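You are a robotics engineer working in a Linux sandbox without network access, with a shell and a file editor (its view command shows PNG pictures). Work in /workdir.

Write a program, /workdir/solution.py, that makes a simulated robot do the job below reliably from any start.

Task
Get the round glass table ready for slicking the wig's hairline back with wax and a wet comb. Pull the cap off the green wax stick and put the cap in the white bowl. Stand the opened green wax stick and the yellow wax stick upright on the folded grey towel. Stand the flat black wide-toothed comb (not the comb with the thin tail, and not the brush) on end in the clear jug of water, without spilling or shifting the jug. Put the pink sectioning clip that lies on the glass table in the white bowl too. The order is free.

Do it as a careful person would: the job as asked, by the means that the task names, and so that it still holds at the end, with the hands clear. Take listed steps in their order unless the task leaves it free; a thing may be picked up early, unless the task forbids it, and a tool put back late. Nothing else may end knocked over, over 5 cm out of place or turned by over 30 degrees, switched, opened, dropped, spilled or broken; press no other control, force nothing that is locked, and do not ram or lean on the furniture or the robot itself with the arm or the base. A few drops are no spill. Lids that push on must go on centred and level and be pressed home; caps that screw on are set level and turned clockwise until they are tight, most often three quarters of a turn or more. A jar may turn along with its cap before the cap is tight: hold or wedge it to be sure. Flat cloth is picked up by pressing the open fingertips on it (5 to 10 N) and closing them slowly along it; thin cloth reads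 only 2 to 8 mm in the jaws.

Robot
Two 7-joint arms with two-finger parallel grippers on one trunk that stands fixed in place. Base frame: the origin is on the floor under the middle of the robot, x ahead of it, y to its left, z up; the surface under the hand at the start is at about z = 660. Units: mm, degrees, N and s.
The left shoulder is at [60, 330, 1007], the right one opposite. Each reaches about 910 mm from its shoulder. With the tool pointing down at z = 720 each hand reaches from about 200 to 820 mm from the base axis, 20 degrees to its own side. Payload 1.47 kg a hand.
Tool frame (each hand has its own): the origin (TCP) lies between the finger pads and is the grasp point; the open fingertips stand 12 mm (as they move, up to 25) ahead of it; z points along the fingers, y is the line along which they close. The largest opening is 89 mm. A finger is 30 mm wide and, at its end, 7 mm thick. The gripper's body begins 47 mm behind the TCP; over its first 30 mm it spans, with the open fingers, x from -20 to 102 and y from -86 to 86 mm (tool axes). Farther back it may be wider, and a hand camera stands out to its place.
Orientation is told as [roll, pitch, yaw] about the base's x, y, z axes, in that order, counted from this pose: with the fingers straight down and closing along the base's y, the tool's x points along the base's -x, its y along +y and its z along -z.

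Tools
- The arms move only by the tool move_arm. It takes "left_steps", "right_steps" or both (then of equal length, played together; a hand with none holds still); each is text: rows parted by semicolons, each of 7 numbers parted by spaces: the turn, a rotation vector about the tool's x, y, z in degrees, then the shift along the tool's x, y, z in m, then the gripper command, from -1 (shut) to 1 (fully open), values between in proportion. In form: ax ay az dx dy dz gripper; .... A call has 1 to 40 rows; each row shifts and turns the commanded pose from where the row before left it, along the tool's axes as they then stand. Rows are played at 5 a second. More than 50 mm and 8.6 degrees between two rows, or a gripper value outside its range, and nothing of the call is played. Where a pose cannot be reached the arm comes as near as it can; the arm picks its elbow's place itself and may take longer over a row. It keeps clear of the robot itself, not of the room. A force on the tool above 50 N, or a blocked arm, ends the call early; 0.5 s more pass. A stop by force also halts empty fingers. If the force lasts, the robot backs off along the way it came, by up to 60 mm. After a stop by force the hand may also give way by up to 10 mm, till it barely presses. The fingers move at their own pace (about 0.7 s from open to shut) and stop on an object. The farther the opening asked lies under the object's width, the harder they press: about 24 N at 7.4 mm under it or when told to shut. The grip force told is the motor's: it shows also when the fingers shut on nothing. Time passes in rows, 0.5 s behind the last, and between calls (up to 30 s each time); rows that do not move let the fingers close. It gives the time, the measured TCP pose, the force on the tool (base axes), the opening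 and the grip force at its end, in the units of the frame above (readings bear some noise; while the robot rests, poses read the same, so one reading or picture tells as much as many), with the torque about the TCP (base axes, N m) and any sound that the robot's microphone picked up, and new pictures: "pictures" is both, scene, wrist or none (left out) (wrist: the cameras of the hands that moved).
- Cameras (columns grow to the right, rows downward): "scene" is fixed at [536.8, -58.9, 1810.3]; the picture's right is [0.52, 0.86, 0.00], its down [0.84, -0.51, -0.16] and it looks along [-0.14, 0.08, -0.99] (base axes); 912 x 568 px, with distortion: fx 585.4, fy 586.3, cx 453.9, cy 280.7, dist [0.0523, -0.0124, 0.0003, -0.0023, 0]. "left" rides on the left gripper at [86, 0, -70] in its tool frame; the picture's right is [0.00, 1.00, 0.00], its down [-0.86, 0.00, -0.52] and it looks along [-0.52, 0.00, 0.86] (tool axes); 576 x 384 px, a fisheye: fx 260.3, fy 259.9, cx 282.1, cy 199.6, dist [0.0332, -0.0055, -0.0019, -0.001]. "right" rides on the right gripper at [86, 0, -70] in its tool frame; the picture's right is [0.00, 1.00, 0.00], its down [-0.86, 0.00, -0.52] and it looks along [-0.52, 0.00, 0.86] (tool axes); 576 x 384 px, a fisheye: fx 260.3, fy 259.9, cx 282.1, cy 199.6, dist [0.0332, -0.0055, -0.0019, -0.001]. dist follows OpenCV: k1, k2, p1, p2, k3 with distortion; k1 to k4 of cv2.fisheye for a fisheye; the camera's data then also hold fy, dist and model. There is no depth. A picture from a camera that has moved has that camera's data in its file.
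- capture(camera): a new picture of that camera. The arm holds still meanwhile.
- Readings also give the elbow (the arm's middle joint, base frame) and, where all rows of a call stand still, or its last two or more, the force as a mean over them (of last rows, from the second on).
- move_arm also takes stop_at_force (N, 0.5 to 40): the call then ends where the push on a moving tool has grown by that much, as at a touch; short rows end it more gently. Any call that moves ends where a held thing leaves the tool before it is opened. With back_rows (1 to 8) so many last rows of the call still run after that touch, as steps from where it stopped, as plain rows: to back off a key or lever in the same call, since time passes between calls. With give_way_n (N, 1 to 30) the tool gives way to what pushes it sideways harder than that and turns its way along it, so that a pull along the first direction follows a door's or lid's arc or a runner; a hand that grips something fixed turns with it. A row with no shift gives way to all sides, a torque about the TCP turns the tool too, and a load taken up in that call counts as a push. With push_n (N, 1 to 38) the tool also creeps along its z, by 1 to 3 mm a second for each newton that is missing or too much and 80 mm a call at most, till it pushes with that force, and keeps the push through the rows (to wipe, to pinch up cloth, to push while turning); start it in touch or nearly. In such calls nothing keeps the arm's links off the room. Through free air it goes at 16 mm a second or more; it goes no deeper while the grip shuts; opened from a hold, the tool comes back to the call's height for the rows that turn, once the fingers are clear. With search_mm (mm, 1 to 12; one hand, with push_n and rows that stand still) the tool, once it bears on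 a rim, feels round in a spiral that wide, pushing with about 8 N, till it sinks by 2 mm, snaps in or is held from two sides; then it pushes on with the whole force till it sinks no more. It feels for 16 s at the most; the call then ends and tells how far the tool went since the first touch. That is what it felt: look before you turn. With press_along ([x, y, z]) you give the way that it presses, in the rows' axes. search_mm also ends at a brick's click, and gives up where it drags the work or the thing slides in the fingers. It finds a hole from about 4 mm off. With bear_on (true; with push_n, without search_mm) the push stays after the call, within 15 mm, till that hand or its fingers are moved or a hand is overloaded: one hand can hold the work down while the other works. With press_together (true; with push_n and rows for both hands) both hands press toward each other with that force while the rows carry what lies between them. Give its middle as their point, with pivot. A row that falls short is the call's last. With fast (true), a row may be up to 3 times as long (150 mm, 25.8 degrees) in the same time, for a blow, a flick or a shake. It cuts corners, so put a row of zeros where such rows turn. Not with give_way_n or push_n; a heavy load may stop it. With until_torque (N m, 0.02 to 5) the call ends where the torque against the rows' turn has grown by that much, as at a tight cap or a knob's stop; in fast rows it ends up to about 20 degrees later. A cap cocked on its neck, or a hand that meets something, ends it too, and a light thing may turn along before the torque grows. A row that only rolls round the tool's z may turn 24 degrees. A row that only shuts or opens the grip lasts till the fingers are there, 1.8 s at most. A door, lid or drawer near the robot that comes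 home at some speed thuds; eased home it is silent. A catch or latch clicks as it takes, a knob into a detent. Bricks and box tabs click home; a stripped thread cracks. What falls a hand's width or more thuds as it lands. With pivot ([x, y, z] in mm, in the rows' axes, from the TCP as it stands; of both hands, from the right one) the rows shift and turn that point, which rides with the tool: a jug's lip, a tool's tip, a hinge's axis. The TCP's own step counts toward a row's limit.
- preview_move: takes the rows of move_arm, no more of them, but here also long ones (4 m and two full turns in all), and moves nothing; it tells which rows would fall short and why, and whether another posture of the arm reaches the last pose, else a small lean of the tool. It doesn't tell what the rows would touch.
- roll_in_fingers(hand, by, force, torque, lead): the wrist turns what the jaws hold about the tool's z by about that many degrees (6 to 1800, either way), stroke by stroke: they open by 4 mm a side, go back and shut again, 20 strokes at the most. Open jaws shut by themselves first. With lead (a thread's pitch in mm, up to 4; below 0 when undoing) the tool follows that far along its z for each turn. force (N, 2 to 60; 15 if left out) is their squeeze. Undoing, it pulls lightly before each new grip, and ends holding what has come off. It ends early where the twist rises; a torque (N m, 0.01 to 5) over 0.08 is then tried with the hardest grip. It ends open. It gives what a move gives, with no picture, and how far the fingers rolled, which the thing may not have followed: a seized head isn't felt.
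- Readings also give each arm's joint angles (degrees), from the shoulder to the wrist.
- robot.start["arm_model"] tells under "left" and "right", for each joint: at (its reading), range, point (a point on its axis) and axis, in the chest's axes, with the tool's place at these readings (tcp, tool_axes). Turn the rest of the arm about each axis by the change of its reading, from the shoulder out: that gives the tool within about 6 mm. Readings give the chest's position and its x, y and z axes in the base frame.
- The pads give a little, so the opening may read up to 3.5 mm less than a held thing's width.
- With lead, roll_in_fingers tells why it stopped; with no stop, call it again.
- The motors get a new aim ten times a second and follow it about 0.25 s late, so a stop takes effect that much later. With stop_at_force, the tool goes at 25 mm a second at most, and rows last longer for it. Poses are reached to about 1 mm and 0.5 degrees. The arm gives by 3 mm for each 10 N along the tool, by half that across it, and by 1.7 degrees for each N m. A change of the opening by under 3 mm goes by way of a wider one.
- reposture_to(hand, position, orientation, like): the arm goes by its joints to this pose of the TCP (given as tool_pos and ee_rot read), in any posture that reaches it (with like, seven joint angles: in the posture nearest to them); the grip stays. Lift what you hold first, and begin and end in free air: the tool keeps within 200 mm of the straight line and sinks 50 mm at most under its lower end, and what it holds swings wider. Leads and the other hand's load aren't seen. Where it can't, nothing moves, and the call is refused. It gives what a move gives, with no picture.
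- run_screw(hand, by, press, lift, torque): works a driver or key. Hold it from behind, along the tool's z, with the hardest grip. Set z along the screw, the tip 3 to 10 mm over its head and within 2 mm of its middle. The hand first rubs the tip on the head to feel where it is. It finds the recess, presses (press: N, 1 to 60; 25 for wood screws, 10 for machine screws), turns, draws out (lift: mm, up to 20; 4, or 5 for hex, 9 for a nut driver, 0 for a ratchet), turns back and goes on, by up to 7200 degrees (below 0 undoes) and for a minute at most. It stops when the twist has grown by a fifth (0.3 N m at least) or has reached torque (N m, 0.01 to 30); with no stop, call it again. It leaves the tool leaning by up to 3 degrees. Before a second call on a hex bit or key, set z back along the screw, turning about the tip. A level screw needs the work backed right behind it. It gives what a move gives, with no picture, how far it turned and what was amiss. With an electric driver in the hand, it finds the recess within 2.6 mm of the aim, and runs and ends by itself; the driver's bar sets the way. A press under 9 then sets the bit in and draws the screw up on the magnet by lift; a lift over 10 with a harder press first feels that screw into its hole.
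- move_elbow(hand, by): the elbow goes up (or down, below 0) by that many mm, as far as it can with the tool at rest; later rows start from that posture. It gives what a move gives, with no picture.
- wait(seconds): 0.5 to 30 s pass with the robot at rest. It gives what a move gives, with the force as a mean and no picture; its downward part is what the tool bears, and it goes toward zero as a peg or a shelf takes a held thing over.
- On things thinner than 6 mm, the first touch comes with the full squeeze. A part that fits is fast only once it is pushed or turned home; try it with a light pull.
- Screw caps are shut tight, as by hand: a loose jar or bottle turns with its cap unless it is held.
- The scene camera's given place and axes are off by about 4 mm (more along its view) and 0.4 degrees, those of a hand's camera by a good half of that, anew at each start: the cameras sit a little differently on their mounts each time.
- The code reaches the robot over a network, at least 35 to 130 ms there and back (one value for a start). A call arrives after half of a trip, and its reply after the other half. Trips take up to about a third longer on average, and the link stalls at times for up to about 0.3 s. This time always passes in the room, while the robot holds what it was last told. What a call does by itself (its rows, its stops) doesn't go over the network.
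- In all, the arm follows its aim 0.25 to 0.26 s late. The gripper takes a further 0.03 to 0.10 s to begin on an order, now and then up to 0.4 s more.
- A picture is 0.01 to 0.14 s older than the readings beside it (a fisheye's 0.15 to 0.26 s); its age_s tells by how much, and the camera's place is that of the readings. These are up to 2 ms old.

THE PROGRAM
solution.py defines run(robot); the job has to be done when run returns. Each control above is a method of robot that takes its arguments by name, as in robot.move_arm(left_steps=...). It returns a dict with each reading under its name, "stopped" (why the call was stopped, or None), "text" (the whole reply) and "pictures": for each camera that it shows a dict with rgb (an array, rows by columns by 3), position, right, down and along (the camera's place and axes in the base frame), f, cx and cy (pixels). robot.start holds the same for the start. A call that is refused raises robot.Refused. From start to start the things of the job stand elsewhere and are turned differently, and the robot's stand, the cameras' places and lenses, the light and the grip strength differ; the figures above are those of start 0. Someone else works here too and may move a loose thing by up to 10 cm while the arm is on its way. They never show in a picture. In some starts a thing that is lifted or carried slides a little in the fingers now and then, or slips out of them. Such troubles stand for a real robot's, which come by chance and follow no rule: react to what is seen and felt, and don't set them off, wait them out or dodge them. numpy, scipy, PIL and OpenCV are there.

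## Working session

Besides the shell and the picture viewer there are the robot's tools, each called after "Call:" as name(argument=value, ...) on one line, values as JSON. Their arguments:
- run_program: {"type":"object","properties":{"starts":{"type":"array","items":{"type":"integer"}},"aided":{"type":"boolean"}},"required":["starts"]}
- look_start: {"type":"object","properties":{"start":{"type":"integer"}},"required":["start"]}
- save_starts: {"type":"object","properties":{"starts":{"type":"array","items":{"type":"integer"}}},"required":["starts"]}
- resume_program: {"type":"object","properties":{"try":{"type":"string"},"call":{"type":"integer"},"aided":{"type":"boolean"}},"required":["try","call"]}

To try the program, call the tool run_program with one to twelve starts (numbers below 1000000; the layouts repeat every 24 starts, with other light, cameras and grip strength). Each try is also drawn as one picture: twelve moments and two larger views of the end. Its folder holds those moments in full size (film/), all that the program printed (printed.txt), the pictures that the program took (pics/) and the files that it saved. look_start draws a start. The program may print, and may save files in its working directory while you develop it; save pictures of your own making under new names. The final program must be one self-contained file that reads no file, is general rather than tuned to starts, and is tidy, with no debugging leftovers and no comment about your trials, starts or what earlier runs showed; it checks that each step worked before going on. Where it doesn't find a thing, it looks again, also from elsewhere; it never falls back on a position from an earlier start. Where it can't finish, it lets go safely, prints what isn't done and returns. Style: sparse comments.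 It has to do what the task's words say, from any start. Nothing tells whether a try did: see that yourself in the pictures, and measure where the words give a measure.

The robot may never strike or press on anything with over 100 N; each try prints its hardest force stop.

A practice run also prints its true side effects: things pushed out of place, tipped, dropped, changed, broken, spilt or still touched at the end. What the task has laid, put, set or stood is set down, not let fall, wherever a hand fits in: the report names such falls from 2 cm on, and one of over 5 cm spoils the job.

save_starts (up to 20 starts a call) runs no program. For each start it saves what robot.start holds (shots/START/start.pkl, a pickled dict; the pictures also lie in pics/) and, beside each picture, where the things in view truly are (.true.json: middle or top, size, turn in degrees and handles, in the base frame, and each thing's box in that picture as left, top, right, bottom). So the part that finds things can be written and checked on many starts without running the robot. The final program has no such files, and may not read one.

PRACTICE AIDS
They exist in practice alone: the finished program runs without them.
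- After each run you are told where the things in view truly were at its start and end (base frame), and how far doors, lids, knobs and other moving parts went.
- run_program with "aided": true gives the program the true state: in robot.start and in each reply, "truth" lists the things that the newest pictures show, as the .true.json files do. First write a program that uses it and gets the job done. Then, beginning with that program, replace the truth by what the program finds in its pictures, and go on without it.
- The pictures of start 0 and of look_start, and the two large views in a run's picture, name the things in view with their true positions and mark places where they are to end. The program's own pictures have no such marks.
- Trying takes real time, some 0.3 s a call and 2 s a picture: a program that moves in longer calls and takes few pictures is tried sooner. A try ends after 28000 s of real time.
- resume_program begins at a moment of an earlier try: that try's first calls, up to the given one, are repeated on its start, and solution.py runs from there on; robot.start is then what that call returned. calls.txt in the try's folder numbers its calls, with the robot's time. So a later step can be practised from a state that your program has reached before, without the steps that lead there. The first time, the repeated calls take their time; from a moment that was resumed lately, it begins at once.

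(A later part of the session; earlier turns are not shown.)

View /workdir/out/m.png

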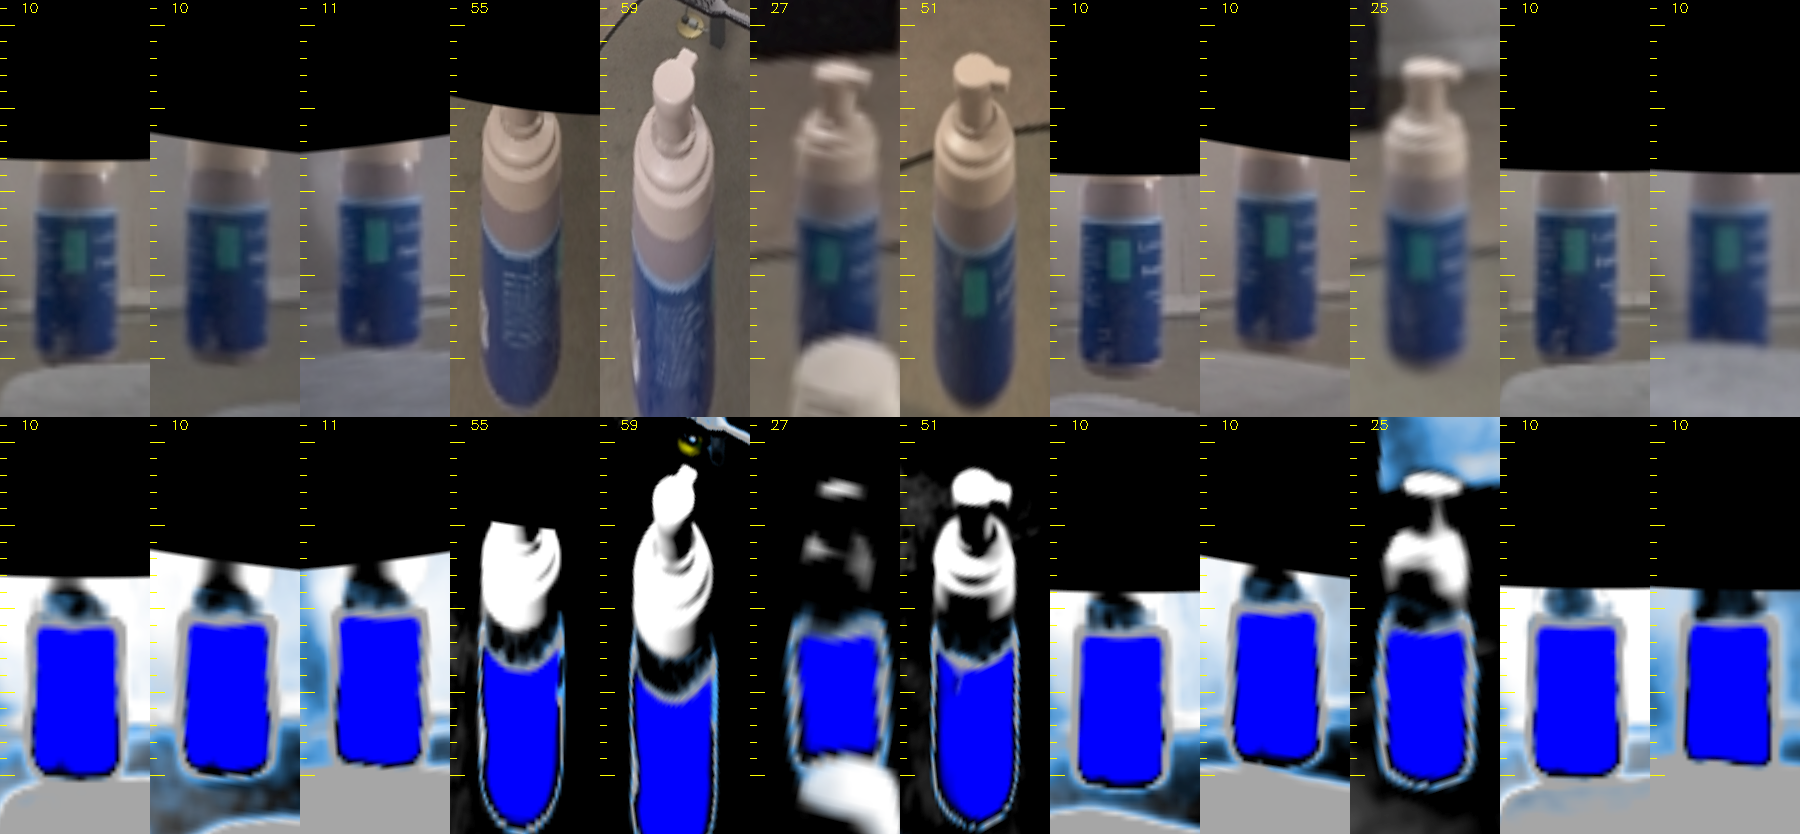

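```bash
cd /workdir && wc -l src/*.py && cat dev/build.sh && cat src/f_see.py
```

```text
   86 src/a_geom.py
  219 src/b_arm.py
  113 src/d_body.py
  322 src/e_plan.py
   92 src/f_comb.py
  144 src/f_eyes.py
  270 src/f_see.py
  263 src/g_job.py
 1509 total
#!/bin/bash
# usage: build.sh stub|dev|final
cd /workdir
case $1 in
 stub) F="src/a_geom.py src/b_arm.py src/d_body.py src/e_plan.py dev/stub.py src/g_job.py dev/trace.py";;
 dev) F="src/a_geom.py src/b_arm.py src/d_body.py src/e_plan.py src/f_see.py src/f_comb.py src/f_eyes.py src/g_job.py dev/truth.py dev/trace.py dev/trace_eyes.py";;
 final) F="src/a_geom.py src/b_arm.py src/d_body.py src/e_plan.py src/f_see.py src/f_comb.py src/f_eyes.py src/g_job.py";;
esac
python - $F <<'P'
import sys
open('solution.py','w').write('\n\n\n'.join(open(f).read().strip('\n') for f in sys.argv[1:])+'\n')
P
python -c "import ast;ast.parse(open('solution.py').read())" && wc -l solution.py
# ---------------------------------------------------------------- pictures

def ramp(value, zero, one):
    return np.clip((value - zero) / (one - zero), 0, 1)


def cone(low, high, low_radius, high_radius):
    circle = rz(np.arange(0.0, 360, 20))[:, :, 0]
    return np.r_[circle * low_radius + (0, 0, low), circle * high_radius + (0, 0, high)]


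def box(xs, ys, zs):
    return np.array(list(product(xs, ys, zs)), float)


def finger_hulls(gap):
    tip, y = fingertip(gap), gap / 2
    pad = box((-14, 14), (y - 0.5, y + 10), (tip, tip - 42))
    link = np.r_[box((-14, 14), (y - 2, y + 19), [tip - 37]), box((-14, 14), (0.5 * y, 0.76 * y + 32), [tip - 72])]
    return [pad, link, pad * (1, -1, 1), link * (1, -1, 1)]


class View:
    """A picture as lightness, blueness and greenness, counted from those of the floor under the glass."""

    def __init__(self, picture, shift=0):
        self.camera, self.position = picture, np.add(picture["position"], shift)
        self.axes = np.array([picture[axis] for axis in ("right", "down", "along")])
        red, green, blue = cv2.split(np.log(cv2.GaussianBlur(picture["rgb"].astype(np.float32), (0, 0), 0.6) + 6))
        self.colour = cv2.merge([(red + green + blue) / 3, blue - red, green - (red + blue) / 2])
        self.clear = np.ones(red.shape, np.float32)
        if picture["model"] == "fisheye":
            rows, columns = np.indices(red.shape)
            right, down = (columns - picture["cx"]) / picture["f"], (rows - picture["cy"]) / picture["f"]
            self.clear[(np.hypot(right, down) > 1.06) | (down > 0.61)] = 0
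        self.shares, self.maps = {}, {}

    def project(self, points):
        x, y, z = np.moveaxis((points - self.position) @ self.axes.T, -1, 0)
        camera, k = self.camera, self.camera["dist"]
        if camera["model"] == "fisheye":
            radius = np.hypot(x, y) + 1e-9
            angle = np.minimum(np.arctan2(radius, z), 1.6)
            square = angle ** 2
            scale = angle * (1 + square * (k[0] + square * (k[1] + square * (k[2] + square * k[3])))) / radius
            u, v = x * scale, y * scale
        else:
            x, y = x / np.maximum(z, 1), y / np.maximum(z, 1)
            square = np.minimum(x * x + y * y, 2)
            scale = 1 + square * (k[0] + square * (k[1] + square * k[4]))
            u = x * scale + 2 * k[2] * x * y + k[3] * (square + 2 * x * x)
            v = y * scale + 2 * k[3] * x * y + k[2] * (square + 2 * y * y)
        return np.stack([u * camera["f"] + camera["cx"], v * camera["fy"] + camera["cy"]], -1).astype(np.float32)

    def pixel_size(self, point):
        return np.linalg.norm(point - self.position) / self.camera["f"]

    def error(self, point):
        return 1.2 * self.pixel_size(point) + (2 if self.camera["model"] == "fisheye" else 4)

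    def sample(self, image, points):
        return cv2.remap(image, self.project(points), None, cv2.INTER_LINEAR)

    def hide_hull(self, points):
        cv2.fillConvexPoly(self.clear, cv2.convexHull(self.project(points)).round().astype(np.int32), 0)

    def hide_plate(self):
        for y in np.linspace(-1, 1, 17)[1:] * PLATE_HALF[1]:
            self.hide_hull(box((0, PLATE_HALF[0]), (y - PLATE_HALF[1] / 8, y), (PLATE_TOP - 22, PLATE_TOP)))

    def hide_balls(self, balls):
        for ball, centre in zip(balls, self.project(balls[:, :3])):
            radius = ball[3] / self.pixel_size(ball[:3])
            cv2.circle(self.clear, centre.round().astype(int).tolist(), int(1.1 * radius + 3), 0, -1)

    def floor_colour(self):
        spots = box(range(250, 850, 10), range(-400, 400, 10), [TABLE])[None]
        return np.median(self.sample(self.colour, spots)[self.sample(self.clear, spots) > 0.99], 0)

    def balance(self, floor):
        self.colour -= floor
        self.layers = np.dstack([self.colour * np.float32([1, 2, 3]), self.clear])
        light, blue, green = cv2.split(cv2.GaussianBlur(self.colour, (0, 0), 0.7))
        lit, neutral = ramp(light, -1.3, -0.9), ramp(np.abs(green + 0.02), 0.07, 0.045)
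        vivid, cool = lit * ramp(green, 0.07, 0.15), ramp(blue, 0.165, 0.195) * ramp(light, 0.95, 0.8)
        matt = neutral * ramp(light, -0.7, -0.35) * ramp(light, 0.9, 0.65)
        self.shares = {
            "green": vivid * ramp(blue, -0.2, -0.1) * ramp(blue, 0.55, 0.4),
            "yellow": vivid * ramp(blue, -0.15, -0.3),
            "pink": lit * ramp(green, -0.18, -0.36) * ramp(blue, 0.3, 0.15),
            "blue": ramp(light, -1.7, -1.3) * ramp(blue, 0.4, 0.65),
            "white": neutral * (1 - cool) * ramp(light, 0.2, 0.55),
            "grey": matt * ramp(blue, 0.12, 0.17) * ramp(green, -0.004, -0.022),
            "water": matt * ramp(blue, 0.06, 0.14)}

    def evidence(self, colour):
        """From -1 to 1 for each pixel: does it show that colour? Zero where something may hide it."""
        if colour not in self.maps:
            hiding = np.max([self.shares[other] for other in HIDDEN_BY[colour]], 0)
            hiding = cv2.dilate(hiding, np.ones((3, 3)))
            share = self.shares[colour]
            self.maps[colour] = self.clear * (share - (1 - share) * (1 - hiding))
        return self.maps[colour]

    def explain(self, colour, points):
        """Takes a known thing's outline out of the evidence for a colour that it shares with others."""
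        hull = cv2.convexHull(self.project(points)).round().astype(np.int32)
        cv2.fillConvexPoly(self.evidence(colour), hull, 0)
        cv2.polylines(self.evidence(colour), [hull], True, 0, int(min(16 / self.pixel_size(points[0]), 30)) + 1)


HIDDEN_BY = {"green": ("yellow", "pink", "white"), "yellow": ("green", "pink", "white"), "blue": ("green", "white"),
             "pink": ("green", "yellow", "white"), "white": ("pink", "green", "water"),
             "grey": ("green", "yellow", "pink", "white"), "water": ("green", "yellow")}


# ---------------------------------------------------------------- finding things by their outlines

UPRIGHT, LYING, LEANING = np.eye(3), ry(90), ry(-31)
LABEL, TWIST_BASE = cone(15, 86, 23, 23), cone(0, 15, 23, 23)
# Convex parts as (colour, weight, corners), and attitudes as (axes, height of the middle, headings to try).
Look = namedtuple("Look", "parts middle attitudes")
STICK_ATTITUDES = ((UPRIGHT, 52, (0,)), (LYING, 23, range(0, 360, 20)))
LOOKS = {
    "towel": Look([("grey", 1, np.r_[box((-112, -40, 40, 112), (-80, 0, 80), [53]), box((-116, 0, 116), (-84, 84), [20])])],
                  30, [(UPRIGHT, 30, range(0, 180, 15))]),
    "bowl": Look([("white", 1, cone(8, 56, 44, 65))], 35, [(UPRIGHT, 35, (0,))]),
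    "jug": Look([("water", 1, cone(0, 59, 39, 42))], 30, [(UPRIGHT, 30, (0,))]),
    "bottle": Look([("blue", 1, cone(2, 95, 25, 25))], 48, [(UPRIGHT, 48, (0,))]),
    "yellow": Look([("yellow", 1, LABEL), ("white", 0.6, TWIST_BASE), ("white", 0.6, cone(86, 110, 22.5, 19))],
                   52, STICK_ATTITUDES),
    "green": Look([("green", 1, LABEL), ("white", 0.6, TWIST_BASE), ("white", 0.6, cone(86, 105, 22.5, 21))],
                  52, STICK_ATTITUDES),
    "capped": Look([("green", 1, LABEL), ("white", 0.6, TWIST_BASE), ("green", 1, cone(88, 123, 24.5, 24.5))],
                   52, STICK_ATTITUDES),
    "cap": Look([("green", 1, cone(0, 34, 24.5, 24.5))], 17, [(UPRIGHT, 17, (0,)), (LYING, 24.5, range(0, 180, 30))]),
    "clip": Look([("pink", 1, box((-55, 0, 55), (-6, 6), (0, 13)))], 7, [(UPRIGHT, 7, range(0, 180, 12))]),
}
GRID_STEP = 6
GRID = np.stack(np.meshgrid(np.arange(120.0, 960, GRID_STEP), np.arange(-760.0, 760, GRID_STEP), indexing="ij"), -1)
Sighting = namedtuple("Sighting", "pose score quality seen error")
NO_SIGHTING = Sighting(None, -np.inf, 0, 0, np.inf)


def match_water(view, hull):
    """Water has no colour of its own, but all round its outline it is bluer than what lies behind it."""
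    loop = np.r_[hull, hull[:1]][:, 0]
    run = np.r_[0, np.cumsum(np.linalg.norm(np.diff(loop, axis=0), axis=1))]
    outline = np.stack([np.interp(np.arange(96) * run[-1] / 96, run, values) for values in loop.T], -1)
    rings = outline.mean(0) + (outline - outline.mean(0)) * np.linspace(0.8, 1.2, 6)[:, None, None]
    values = cv2.remap(view.layers, rings.astype(np.float32), None, cv2.INTER_LINEAR).reshape(2, 3, 24, 4, 4)
    inside, outside = values.mean((1, 3))
    clear, area = values[..., 3].min((0, 1, 3)), cv2.contourArea(hull) + 1
    pro = (clear * np.tanh((inside - outside) @ (1.4, 7, 0, 0))).mean()
    return area * np.array([pro, clear.mean() - pro, 0, 1, 1])


def match(view, parts, pose):
    """Sums a picture's evidence as (for, against, colour spilling over the outline, area, area round the outline)."""
    corners = [carried(pose, part[2]) for part in parts]
    hulls = [cv2.convexHull(view.project(points)) for points in corners]
    if parts[0][0] == "water":
        return match_water(view, hulls[0])
    margin = int(np.clip(7 / view.pixel_size(pose[:3, 3]), 3, 16))
    every = np.concatenate(hulls)[:, 0]
    low, high = every.min(0).astype(int) - margin - 1, every.max(0).astype(int) + margin + 2
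    first, last = np.maximum(low, 0), np.minimum(high, view.clear.shape[::-1])
    if (last <= first).any() or (high - low).max() > 600:
        return 0, 0, 0, 1, 1
    free, masks, sums = np.ones((high - low)[::-1], np.float32), {}, 0
    near_first = np.argsort([np.linalg.norm(points.mean(0) - view.position) for points in corners]).tolist()
    for rim, i in product((False, True), near_first):
        drawn, outline = np.zeros(free.shape, np.uint8), ((hulls[i] - low) * 16).astype(np.int32)
        if rim:
            cv2.polylines(drawn, [outline], True, 255, 2 * margin, shift=4)
        else:
            cv2.fillConvexPoly(drawn, outline, 255, cv2.LINE_AA, 4)
        masks[rim, i] = free * drawn / 255
        free -= masks[rim, i]
    window = np.s_[first[1] - low[1]:last[1] - low[1], first[0] - low[0]:last[0] - low[0]]
    for i, (colour, weight, _) in enumerate(parts):
        values = view.evidence(colour)[first[1]:last[1], first[0]:last[0]]
        pro, inside, outside = np.maximum(values, 0), masks[False, i], masks[True, i]
        sums += weight * np.array([np.vdot(inside[window], pro), np.vdot(inside[window], pro - values),
                                   np.vdot(outside[window], pro), inside.sum() + 1, outside.sum() + 1])
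    return sums


def climb(score, start, steps, rounds=4):
    """Pattern search for the best score."""
    best, top = np.array(start, float), score(start)
    moves = np.r_[np.diag(steps), -np.diag(steps)]
    for move_set in (moves[moves.any(1)] / 2 ** k for k in range(rounds)):
        for _ in range(12):
            before = top
            for move in move_set:
                if (value := score(best + move)) > top:
                    best, top = best + move, value
            if top == before:
                break
    return best


def nudged(pose, pivot, along, across, angle):
    return frame(pivot + rz(heading_of(pose[:, 1])) @ (across, along, 0), rz(angle)) @ frame(-pivot) @ pose


def sighting(views, parts, pose):
    """Lets each picture vote on a pose, by as much of the thing as it can show."""
    pro, contra, spill, area, rim = np.array([match(view, parts, pose) for view in views]).T
    shown, support = (pro + contra) / area, pro / area * (1 - spill / rim)
    error = min(view.error(pose[:3, 3]) + 8 * max(0.85 - vote, 0) for view, vote in zip(views, support))
    return Sighting(pose, (2 * support - shown).sum(), support.sum() / (shown.sum() + 0.05), shown.max(), error)


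def refit(views, kind, pose):
    look = LOOKS[kind]
    pivot, round_thing = carried(pose, [(0, 0, look.middle)])[0], kind not in ("towel", "clip") and upright(pose)
    pro, contra, _, area, _ = np.array([match(view, look.parts, pose) for view in views]).T
    shown = (pro + contra) / area
    useful = shown > 0.35 * shown.max()
    if not useful.any():
        return NO_SIGHTING
    views, weights = list(compress(views, useful)), (shown / np.sqrt(area))[useful]

    def score(change):
        return weights @ [match(view, look.parts, nudged(pose, pivot, *change)) for view in views] @ (1, -1, -1, 0, 0)

    best = climb(score, (0, 0, 0), (12, 12, 0 if round_thing else 10), 5)
    return sighting(views, look.parts, nudged(pose, pivot, *best))


def best_of(sightings):
    return max(sightings, key=lambda seen: seen.score, default=NO_SIGHTING)


def peaks(strength, count, distance):
    strength, found = strength.copy(), []
    for _ in range(count):
        row, column = np.unravel_index(strength.argmax(), strength.shape)
        if strength[row, column] > 0:
            found.append((row, column))
            cv2.circle(strength, (int(column), int(row)), distance, 0, -1)
    return found


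def within(points, zone):
    return np.linalg.norm(points - zone[0], axis=-1) < zone[1]


def search(views, kind, things, zone):
    """Tries a thing in each attitude where its colour gathers; gives the best sighting."""
    look, guesses = LOOKS[kind], []
    size = max(np.ptp(look.parts[0][2][:, 1]), 30) / GRID_STEP
    loose = kind not in ("towel", "bowl", "jug", "bottle")
    for level, (axes, height, headings) in product((TABLE, TOWEL_TOP)[:1 + loose], look.attitudes):
        plane = np.dstack([GRID, np.full(GRID.shape[:2], level + height)])
        colour = sum(np.maximum(view.sample(view.evidence(look.parts[0][0]), plane), 0) for view in views)
        strength = ndimage.gaussian_filter(colour, size / 3.5) - 0.8 * ndimage.gaussian_filter(colour, size)
        for spot in peaks(strength * within(GRID, zone) - 0.02, 4, int(size)):
            centre = plane[spot]
            in_bowl = "bowl" in things and np.linalg.norm(centre[:2] - things["bowl"][:2, 3]) < 52
            if loose and level_under(centre[:2], things) != level or in_bowl and kind not in ("bowl", "cap", "clip"):
                continue
            rest, lift, turns = (LEANING, 30, range(0, 360, 15)) if in_bowl and kind == "clip" else (axes, 0, headings)
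            centre = centre + (0, 0, lift + 4 * (in_bowl and kind == "cap"))
            poses = [frame(centre, rz(heading) @ rest) @ frame((0, 0, -look.middle)) for heading in turns]
            guesses.append(best_of(sighting(views, look.parts, pose) for pose in poses))
    guesses.sort(key=lambda seen: -seen.score)
    return best_of(refit(views, kind, guess.pose) for guess in guesses[:4])
```

```bash
cd /workdir && cat src/f_comb.py src/f_eyes.py
```

```text
# ---------------------------------------------------------------- finding the comb

# The comb may look darker or lighter than the floor, so it is told by its edges and by the pitch of its teeth.
PITCH = 7.33
TEETH = box(np.arange(66) * PITCH / 4 - 107, (-3, 3, 9, 15), [0])
COMB_PARTS = [(None, 1, box((-105, 8), (-20, 22), (-3, 3))), (None, 1, box((8, 105), (-23, 3), (-3, 3)))]
WAVE = np.exp(0.5j * np.pi * np.arange(16))


def edge_probes():
    probes = []
    for a, b, count in (((-104, -19), (6, -19), 4), ((10, -18.5), (100, -22), 4),
                        ((105, -20), (105, 1), 2), ((100, 3), (12, -2), 4)):
        inward = rz(90)[:2, :2] @ np.subtract(b, a) / np.hypot(*np.subtract(b, a))
        line = np.linspace(a, b, 5 * count).reshape(count, 1, 5, 2)
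        probes.append(line + np.array([1, 3, -1, -3])[:, None, None] * inward)
    return np.pad(np.concatenate(probes).reshape(-1, 2), ((0, 0), (0, 1)))


EDGES = edge_probes()


def comb_marks(view, poses):
    """How plainly a picture shows the edges and the teeth in each pose, and how much of them is in view."""
    edges = view.sample(view.layers, carried(poses, EDGES)).reshape(len(poses), -1, 2, 10, 4)
    sides = edges[..., :3].mean(3)
    contrast, edge_clear = np.linalg.norm(sides[:, :, 0] - sides[:, :, 1], axis=-1), edges[..., 3].min((2, 3))
    teeth = view.sample(view.layers, carried(poses, TEETH)).reshape(len(poses), -1, 4, 4)
    teeth_clear = teeth[:, 2:, :, 3] * teeth[:, :-2, :, 3]
    ripple = (np.tanh((teeth[:, 2:, :, 0] - teeth[:, :-2, :, 0]) / 0.06) * teeth_clear).mean(-1)
    edge_share, teeth_share = edge_clear.mean(1), teeth_clear.mean((1, 2))
    return ((edge_clear * contrast / (contrast + 0.15)).mean(1) / np.maximum(edge_share, 0.6),
            np.abs(ripple.reshape(-1, 4, 16) @ WAVE).mean(1) / 10 / np.maximum(teeth_share, 0.3),
            (edge_share + teeth_share) / 2)


def fit_comb(view, guess):
    """The best pose near a guess, from one picture."""
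    def moved(changes):
        return guess @ frame(changes * (1, 1, 0), rz(changes[..., 2]))

    def score(changes):
        edges, teeth, _ = comb_marks(view, moved(changes))
        return edges + teeth - 0.002 * np.abs(changes[:, 0])

    changes = box(range(-14, 15, 7), np.arange(-15, 16, 2.5), np.arange(-7.5, 8, 2.5))
    pose = moved(climb(lambda change: score(change[None])[0], changes[score(changes).argmax()], (4, 1.5, 1), 3))
    edges, teeth, seen = (values[0] for values in comb_marks(view, pose[None]))
    return Sighting(pose, (edges + teeth) * seen, min(edges, 0.25 + teeth), seen, view.error(pose[:3, 3]) + 8 * (1 - seen))


def refit_comb(views, guess):
    seen = [fit_comb(view, guess) for view in views if comb_marks(view, guess[None])[2][0] > 0.3]
    best = max(seen, key=lambda one: one.quality - 0.02 * one.error, default=NO_SIGHTING)
    return best._replace(score=sum(one.score for one in seen))


def search_comb(views, things, zone):
    step, guesses = 2, []
    grid = np.stack(np.meshgrid(np.arange(360) * step + 120.0, np.arange(720) * step - 720.0, indexing="ij"), -1)
    frequencies = np.stack(np.meshgrid(*(np.fft.fftfreq(n, step) for n in grid.shape[:2]), indexing="ij"), -1)
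    levels = np.full(grid.shape[:2], TABLE + 3)
    if "towel" in things:
        levels[on_towel(grid, things)] = TOWEL_TOP + 3
    spectra = []
    for view in views:
        light, clear = (view.sample(image, np.dstack([grid, levels])) for image in (view.colour[..., 0], view.clear))
        spectra.append(fft.fft2(clear * np.tanh((light - cv2.GaussianBlur(light, (0, 0), 1.5)) / 0.03)))
    headings, strength = np.arange(0, 180, 7.5), []
    for heading in headings:
        along, across = np.moveaxis(frequencies @ rz(heading)[:2, :2], -1, 0)
        band = np.exp(-2 * np.pi ** 2 * ((30 * (along - 1 / PITCH)) ** 2 + (9 * across) ** 2)).astype(np.float32)
        strength.append(sum(np.abs(fft.ifft2(band * spectrum)) for spectrum in spectra))
    for spot in peaks(np.max(strength, 0) * within(grid, zone), 3, 30):
        centre = frame((*grid[spot], levels[spot]), rz(headings[np.argmax([layer[spot] for layer in strength])]))
        ways = [centre @ frame(axes=np.diag([x, y, x * y])) @ frame((48, -6, 0)) for x, y in product((1, -1), repeat=2)]
        guesses += [refit_comb(views, way) for way in ways]
    return best_of(guesses)


def new_in_jug(views, earlier, jug):
    """How much of something slender, leaning in the jug, has appeared since the earlier pictures."""
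    leanings = np.array([frame(jug[:3, 3], rz(heading)) @ frame((-foot, 0, 4), ry(lean))
                         for heading, foot, lean in product(range(0, 360, 8), (10, 28), (15, 22, 29, 36))])
    points = carried(leanings, box((-3, 3), (-5, 5), range(20, 200, 10)))
    changed = shown = 0
    for now, then in zip(views, earlier):
        now, then = now.sample(now.layers, points), then.sample(then.layers, points)
        clear = now[..., 3] * then[..., 3]
        changed = changed + (clear * ramp(np.linalg.norm(now - then, axis=-1), 0.1, 0.25)).mean(1)
        shown = shown + clear.mean(1)
    return (changed / (shown + 0.2)).max()
# ---------------------------------------------------------------- keeping track of things

THINGS = ("towel", "bowl", "jug", "bottle", "yellow", "green", "cap", "clip", "comb")
LOOKOUTS = ((380, 190), (380, -190), (640, 170), (640, -170))
ANYWHERE = ((300, 0), 720)
PLAIN = {"comb": 0.5, "jug": 0.55}


def capped(things):
    return ({"cap", "green"} <= set(things)
            and np.linalg.norm(things["cap"][:3, 3] - carried(things["green"], [(0, 0, CAP_SEAT)])[0]) < 20)


def displacement(name, before, after):
    """The motion of a thing between two sightings, leaving out turns that make no difference to it."""
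    axis = 0 if name in ("clip", "comb", "towel") else 2
    angle = 0 if abs(before[2, axis]) > 0.9 else wrap(heading_of(after[:, axis]) - heading_of(before[:, axis]))
    if name in ("clip", "towel", "cap"):
        angle = wrap(2 * angle) / 2
    a, b = middle(name, before), middle(name, after)
    tipped = abs(abs(before[2, axis]) - abs(after[2, axis])) > 0.3
    return frame(b) @ frame(axes=rz(angle)) @ frame(-a), np.inf if tipped else np.linalg.norm(b - a) + abs(angle)


class Eyes:
    def __init__(self, body):
        self.body, self.things, self.errors = body, {}, {}
        self.floors, self.scene_shift = {}, np.zeros(3)
        self.empty_jug_views, self.sought = None, set()

    def view(self, camera, load=None):
        body = self.body
        view = View(body.robot.capture(camera=camera)["pictures"][camera], self.scene_shift * (camera == "scene"))
        view.hide_plate()
        for hand in HANDS:
            if hand == camera:
                for hull in finger_hulls(body.gap(hand)):
                    view.hide_hull(carried(body.pose(hand), hull))
            else:
                view.hide_balls(body.balls(hand))
        if load:
            for _, _, corners in COMB_PARTS if load[0] == "comb" else LOOKS[load[0]].parts:
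                view.hide_hull(carried(load[1], corners))
        if camera not in self.floors:
            self.floors[camera] = view.floor_colour()
        view.balance(self.floors[camera])
        return view

    def expect(self, name, pose, error=20):
        if name == "green" and capped(self.things):
            self.expect("cap", None if pose is None else pose @ frame((0, 0, CAP_SEAT)))
        if pose is None:
            self.things.pop(name, None)
        else:
            self.things[name], self.errors[name] = pose, error
            self.sought.discard(name)

    def sight(self, views, name, zone=None):
        """Refits a thing where it was, or looks for it in a zone; also gives the look that it matched."""
        things = self.things
        for colour, shared_with in {"jug": [("water", "towel")], "cap": [("green", "green")]}.get(name, ()):
            for view in views if shared_with in things else ():
                view.explain(colour, carried(things[shared_with], LOOKS[shared_with].parts[0][2]))
        if name == "comb":
            return search_comb(views, things, zone) if zone else refit_comb(views, things[name]), name
        return max(((search(views, kind, things, zone) if zone else refit(views, kind, things[name]), kind)
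                    for kind in (("capped", "green") if name == "green" else (name,))), key=lambda pair: pair[0].score)

    def update(self, views, name, zone=None):
        plain = PLAIN.get(name, 0.4)
        seen, kind = self.sight(views, name) if name in self.things else (NO_SIGHTING, name)
        gone = seen.quality < plain - 0.12 and seen.seen > 0.6
        if zone and seen.quality < plain + 0.08:
            found = self.sight(views, name, zone)
            if found[0].seen > 0.6 and found[0].score > seen.score + 0.2:
                seen, kind = found
        if seen.quality < plain:
            if gone:
                self.expect(name, None)
            return
        if (name not in self.things or seen.error < self.errors[name]
                or displacement(name, self.things[name], seen.pose)[1] > 2 * seen.error + 2 + 6 * (name == "towel")):
            self.expect(name, seen.pose, seen.error)
        if kind == "capped":
            self.expect("cap", self.things["green"] @ frame((0, 0, CAP_SEAT)))
        elif kind == "green" and capped(self.things):
            self.expect("cap", None)

    def comb_stands(self):
        return "comb" in self.things and abs(self.things["comb"][2, 0]) > 0.7

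    def update_all(self, views, names, zone):
        for name in names:
            if not (name == "cap" and capped(self.things) or name == "comb" and self.comb_stands()):
                self.update(views, name, zone)

    def align_scene(self, scene, *hands):
        """Corrects the scene camera's place by what the hands' cameras, which are truer, see too."""
        names, offsets = ("towel", "bowl", "yellow", "green", "clip"), []
        self.update_all([scene, *hands], names, ANYWHERE)
        for name in set(names) & set(self.things):
            far, near = (self.sight(views, name)[0] for views in ([scene], hands))
            if min(far.quality, near.quality, far.seen, near.seen) > 0.5:
                offsets.append(middle(name, near.pose) - middle(name, far.pose))
            self.errors[name] = np.inf
        self.scene_shift = np.median(offsets, 0) * (1, 1, 0) if offsets else np.zeros(3)
        scene.position += self.scene_shift

    def visit(self, spot, names):
        """Looks down on a spot with whichever hand gets there best, and parks that hand again."""
        body, options = self.body, []
        for hand, heading in product(HANDS, range(-90, 91, 30)):
            pose = frame((*spot, HOVER), pointing(heading, 31))
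            options += [(cost, hand, q) for cost, q in
                        good_postures(body.arms[hand], body.room(self.things, hand), pose, OPEN)]
        if options:
            _, hand, posture = min(options, key=lambda option: option[0])
            body.swing(hand, posture, self.things)
            view = self.view(hand)
            self.update_all([view], names, (view.position[:2], 320))
            body.swing(hand, HOME, self.things)

    def survey(self):
        """Finds everything with the arms parked, and goes looking for what does not show from there."""
        views = [self.view(camera) for camera in ("scene", *HANDS)]
        if not self.errors:
            self.align_scene(*views)
        self.update_all(views, THINGS, ANYWHERE)
        if self.comb_stands() and "jug" in self.things and new_in_jug(views, self.empty_jug_views, self.things["jug"]) < 0.5:
            self.expect("comb", None)
            self.update(views, "comb", ANYWHERE)
        for spot in LOOKOUTS:
            if missing := [name for name in THINGS if name not in self.things and name not in self.sought]:
                self.visit(spot, missing)
        self.sought = set(THINGS) - set(self.things)
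        if "comb" in self.things and not self.comb_stands():
            self.empty_jug_views = views

    def look(self, hand, name, carrying=None):
        """Checks one thing with a hand's camera; with a load in the way, with all cameras."""
        if not carrying:
            self.update([self.view(hand)], name)
        elif name in self.things:
            self.update([self.view(camera, carrying) for camera in ("scene", *HANDS)], name, (self.things[name][:2, 3], 140))
```

```bash
cd /workdir && cat src/g_job.py
```

```text
# ---------------------------------------------------------------- the job

WORDING = {"cap": "the cap is not in the bowl", "green": "the opened green stick does not stand on the towel",
           "yellow": "the yellow stick does not stand on the towel", "clip": "the clip is not in the bowl",
           "comb": "the comb does not stand in the jug"}
ROUNDS = 18


def is_done(name, things):
    if name not in things or HOME_OF[name] not in things:
        return False
    pose = things[name]
    if name in STICKS:
        opened = name != "green" or not capped(things)
        return opened and upright(pose) and on_towel(pose[:2, 3], things, margin=25)
    if name == "comb":
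        return abs(pose[2, 0]) > 0.7 and np.linalg.norm(pose[:2, 3] - things["jug"][:2, 3]) < 60
    return offset_in_bowl(name, things) is not None


class Job:
    def __init__(self, robot):
        self.body = Body(robot)
        self.eyes = Eyes(self.body)
        self.things = self.eyes.things
        self.failures = []

    def run(self):
        for _ in range(ROUNDS):
            plan = Plan()
            try:
                self.clear_away()
                self.eyes.survey()
                name, plan = self.next_step()
                if name is None:
                    break
                if plan.holder:
                    self.uncap(plan)
                elif plan.slide is not None:
                    self.slide(plan)
                else:
                    self.transfer(name, plan)
            except (Mishap, self.body.robot.Refused) as trouble:
                print(f"Looking again: {trouble}.")
                if plan.hand:
                    self.failures.append(((plan.holder or plan).hand, (plan.holder or plan).tool))
        else:
            self.clear_away()
            self.eyes.survey()
        undone = [WORDING[name] for name in HOME_OF if not is_done(name, self.things)]
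        print("Not done: " + "; ".join(undone) + "." if undone else "Done.")

    def next_step(self):
        """The first open step that the arms can do comfortably, or else the least awkward one."""
        things, options = self.things, []
        if not all(home in things for home in HOME_OF.values()):
            return None, None
        for name in HOME_OF:
            if name in things and not is_done(name, things):
                options.append((name, self.plan(name)))
                if options[-1][1].cost < COMFORTABLE:
                    break
        name, plan = min(options, key=lambda option: option[1].cost, default=(None, Plan()))
        return (name, plan) if plan.cost < HOPELESS else (None, None)

    def plan(self, name):
        body, things, failures = self.body, self.things, self.failures
        if name in ("cap", "green") and capped(things):
            if upright(things["green"]):
                return plan_uncapping(body, things, failures) if name == "cap" else Plan()
            return plan_transfer(body, name, "table", without(things, "cap"), failures) if name == "green" else Plan()
        plan = plan_transfer(body, name, HOME_OF[name], things, failures)
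        if name == "comb" and plan.cost > 2 * COMFORTABLE:
            detour = plan_sliding(body, things, failures)
            detour.cost += COMFORTABLE
            return cheapest([plan, detour])
        if plan.cost > HOPELESS / 2:
            detour = plan_transfer(body, name, "table", things, failures)
            detour.cost += HOPELESS / 2
            return cheapest([plan, detour])
        return plan

    def withdraw(self, hand):
        body = self.body
        tool = body.aim[hand]
        if tool[2, 3] < HOVER - 40:
            exits = np.array([backed(tool, STAND_OFF), raised(tool, 70)])
            cost, _ = rate(body.arms[hand], body.room({}, hand), np.array([body.joints(hand)] * 2),
                           [Leg(exits, OPEN), Leg(hover_over(exits), OPEN)])
            way_out = exits[int(cost[0] > cost[1] + COMFORTABLE)]
            body.glide(hand, way_out, hover_over(way_out), pace=20)

    def park(self, hand):
        self.withdraw(hand)
        self.body.swing(hand, HOME, self.things)

    def clear_away(self):
        for hand in sorted(HANDS, key=lambda hand: -self.body.aim[hand][2, 3]):
            self.park(hand)
            if self.body.gap(hand) < OPEN - 5:
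                self.body.grip(hand, OPEN)

    def move(self, hand, *poses, **options):
        if not self.body.glide(hand, *poses, **options):
            raise Mishap(self.body.reading["stopped"] or f"the {hand} hand fell short of its aim")

    def approach(self, name, plan, opening):
        """Brings the hand close to the thing, looking on the way; gives the tool pose to end in."""
        body, hand, tool = self.body, plan.hand, plan.tool
        ignoring = (name, "cap") if name == "green" and capped(self.things) else (name,)
        body.grip(hand, opening)
        body.swing(hand, plan.hover, self.things)
        for stop in range(3):
            stops = hover_over(backed(tool, STAND_OFF)), backed(tool, STAND_OFF), backed(tool, 35), tool
            if stop == 0 and not body.can_follow(hand, *stops):
                raise Mishap(f"the {name} cannot be reached that way")
            self.move(hand, stops[stop], pace=(30, 30, 12)[stop])
            before = self.things[name]
            self.eyes.look(hand, name)
            if name not in self.things:
                raise Mishap(f"the {name} is not where it was")
            motion, size = displacement(name, before, self.things[name])
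            if size > 30:
                raise Mishap(f"the {name} has moved")
            tool = motion @ tool
            touching = supports(name, self.things)
            cost, _ = rate(body.arms[hand], body.room(without(self.things, *ignoring), hand), body.joints(hand)[None],
                           [Leg(backed(tool, 35 if stop == 2 else STAND_OFF)[None], opening, touching),
                            Leg(tool[None], opening, touching)])
            if cost[0] > plan.cost + 2 * COMFORTABLE:
                raise Mishap(f"something is in the way to the {name}")
        self.move(hand, backed(tool, 35))
        return tool

    def close_on(self, name, hand):
        jaws = JAWS[name]
        if not jaws.least < self.body.grip(hand, 0) < jaws.most:
            self.body.grip(hand, jaws.approach)
            raise Mishap(f"the fingers missed the {name}")

    def reach_down(self, hand, tool):
        """Lowers the fingertips until they touch, which should be at the given pose."""
        body = self.body
        self.move(hand, raised(tool, 7), pace=5, stop_at_force=4)
        if not body.feel(hand, raised(tool, -10)) or abs(body.pose(hand)[2, 3] - tool[2, 3]) > 3.5:
            raise Mishap("the fingertips did not touch where they should")
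        return raised(tool, body.pose(hand)[2, 3] - tool[2, 3])

    def transfer(self, name, plan):
        hand, jaws = plan.hand, JAWS[name]
        tool = self.approach(name, plan, jaws.approach)
        if name in ("clip", "comb"):
            sinking = (fingertip(jaws.approach) - fingertip(jaws.width)) * tool[2, 2] + 0.8
            self.move(hand, raised(self.reach_down(hand, raised(tool, -sinking)), sinking))
        else:
            self.move(hand, tool, pace=5, stop_at_force=4)
        self.close_on(name, hand)
        self.deliver(name, plan)

    def uncap(self, plan):
        body, holder = self.body, plan.holder
        hold = self.approach("green", holder, OPEN)
        self.move(holder.hand, hold, pace=5, stop_at_force=4)
        self.close_on("green", holder.hand)
        plan.tool = hold @ np.linalg.inv(holder.tool) @ plan.tool
        try:
            body.grip(plan.hand, JAWS["cap"].approach)
            body.swing(plan.hand, plan.hover, without(self.things, "green", "cap"))
            self.move(plan.hand, hover_over(backed(plan.tool, STAND_OFF)), backed(plan.tool, 45))
            self.move(plan.hand, plan.tool, pace=5, stop_at_force=4)
            self.close_on("cap", plan.hand)
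            clear, aside = (leg.end for leg in pull_legs(plan.tool))
            if not body.glide(plan.hand, raised(plan.tool, 12), clear, pace=5) or not self.holds("cap", plan.hand):
                body.grip(plan.hand, JAWS["cap"].approach)
                raise Mishap("the cap did not come off in the fingers")
            body.glide(plan.hand, aside)
        finally:
            body.grip(holder.hand, OPEN)
        self.park(holder.hand)
        self.deliver("cap", plan)

    def slide(self, plan):
        body, hand = self.body, plan.hand
        pressed = self.reach_down(hand, self.approach("comb", plan, SPREAD))
        body.glide(hand, pressed, pressed, push_n=4)
        body.glide(hand, raised(plan.slide, body.aim[hand][2, 3] - plan.slide[2, 3]), pace=6, push_n=4)
        self.eyes.expect("comb", body.pose(hand) @ np.linalg.inv(pressed) @ self.things["comb"])
        body.glide(hand, raised(body.aim[hand], 15), pace=8)

    def holds(self, name, hand):
        return self.body.gap(hand) > JAWS[name].least - 3

    def carry(self, name, hand, *poses):
        self.eyes.expect(name, None)
        arrived = self.body.glide(hand, *poses, pace=22)
        if not self.holds(name, hand):
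            raise Mishap(f"the {name} slipped out of the fingers")
        return arrived

    def way_to(self, name, hand, held, home, things):
        """The best way to a goal that the arm can really follow, as (lifted, over the goal, at the goal)."""
        body = self.body
        cost, _, tools, levels = rate_carries(name, home, body.arms[hand], body.room(without(things, name), hand),
                                              things, body.joints(hand)[None], held[None], np.zeros(1), 500)
        for _ in range(12):
            k = cost.argmin()
            way = at_level(name, body.aim[hand], held, levels[k]), at_level(name, tools[k], held, levels[k]), tools[k]
            if cost[k] > HOPELESS:
                break
            if body.can_follow(hand, *way, leaving(home, tools[k])):
                return way
            cost += COMFORTABLE * np.exp(-apart(tools[k], tools)[1] / 30) + HOPELESS * (np.arange(len(cost)) == k)
        return None

    def deliver(self, name, plan):
        """Sets what the hand holds down at its goal; failing that, on a free part of the table."""
        body, hand, held = self.body, plan.hand, plan.held
        known = {**self.things, name: body.aim[hand] @ held}
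        for home in [plan.home] * 3 + ["table"] * 2:
            known.update(self.things)
            way = self.way_to(name, hand, held, home, known)
            if not way or not self.carry(name, hand, *way[:2]):
                continue
            tool = way[2]
            if home != "table":
                self.eyes.look(hand, home, carrying=(name, body.pose(hand) @ held))
                if home not in self.things:
                    continue
                motion, size = displacement(home, known[home], self.things[home])
                if size > 12:
                    continue
                tool = motion @ tool
            if self.set_down(name, hand, held, home, tool):
                if home != plan.home:
                    raise Mishap(f"the {name} was put on the table for another try")
                return
            self.carry(name, hand, way[1])
        body.feel(hand, raised(body.aim[hand], TABLE - body.aim[hand][2, 3]))
        self.let_go(name, hand, "table")
        raise Mishap(f"the {name} had to be put down where it was")

    def set_down(self, name, hand, held, home, tool):
        body = self.body
        self.carry(name, hand, raised(tool, max(body.aim[hand][2, 3] - tool[2, 3], 0)),
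                   at_level(name, tool, held, RIM[home] + 25))
        touched = body.feel(hand, raised(tool, -25), force=2.5)
        if not self.holds(name, hand):
            raise Mishap(f"the {name} slipped out of the fingers")
        if not touched or body.pose(hand)[2, 3] - tool[2, 3] > (35 if home == "bowl" else 25):
            return False
        self.eyes.expect(name, tool @ held)
        self.let_go(name, hand, home)
        return True

    def let_go(self, name, hand, home):
        self.body.grip(hand, JAWS[name].release)
        away = leaving(home, self.body.aim[hand])
        self.body.glide(hand, away, pace=8)
        self.body.glide(hand, hover_over(away))


def run(robot):
    Job(robot).run()
```

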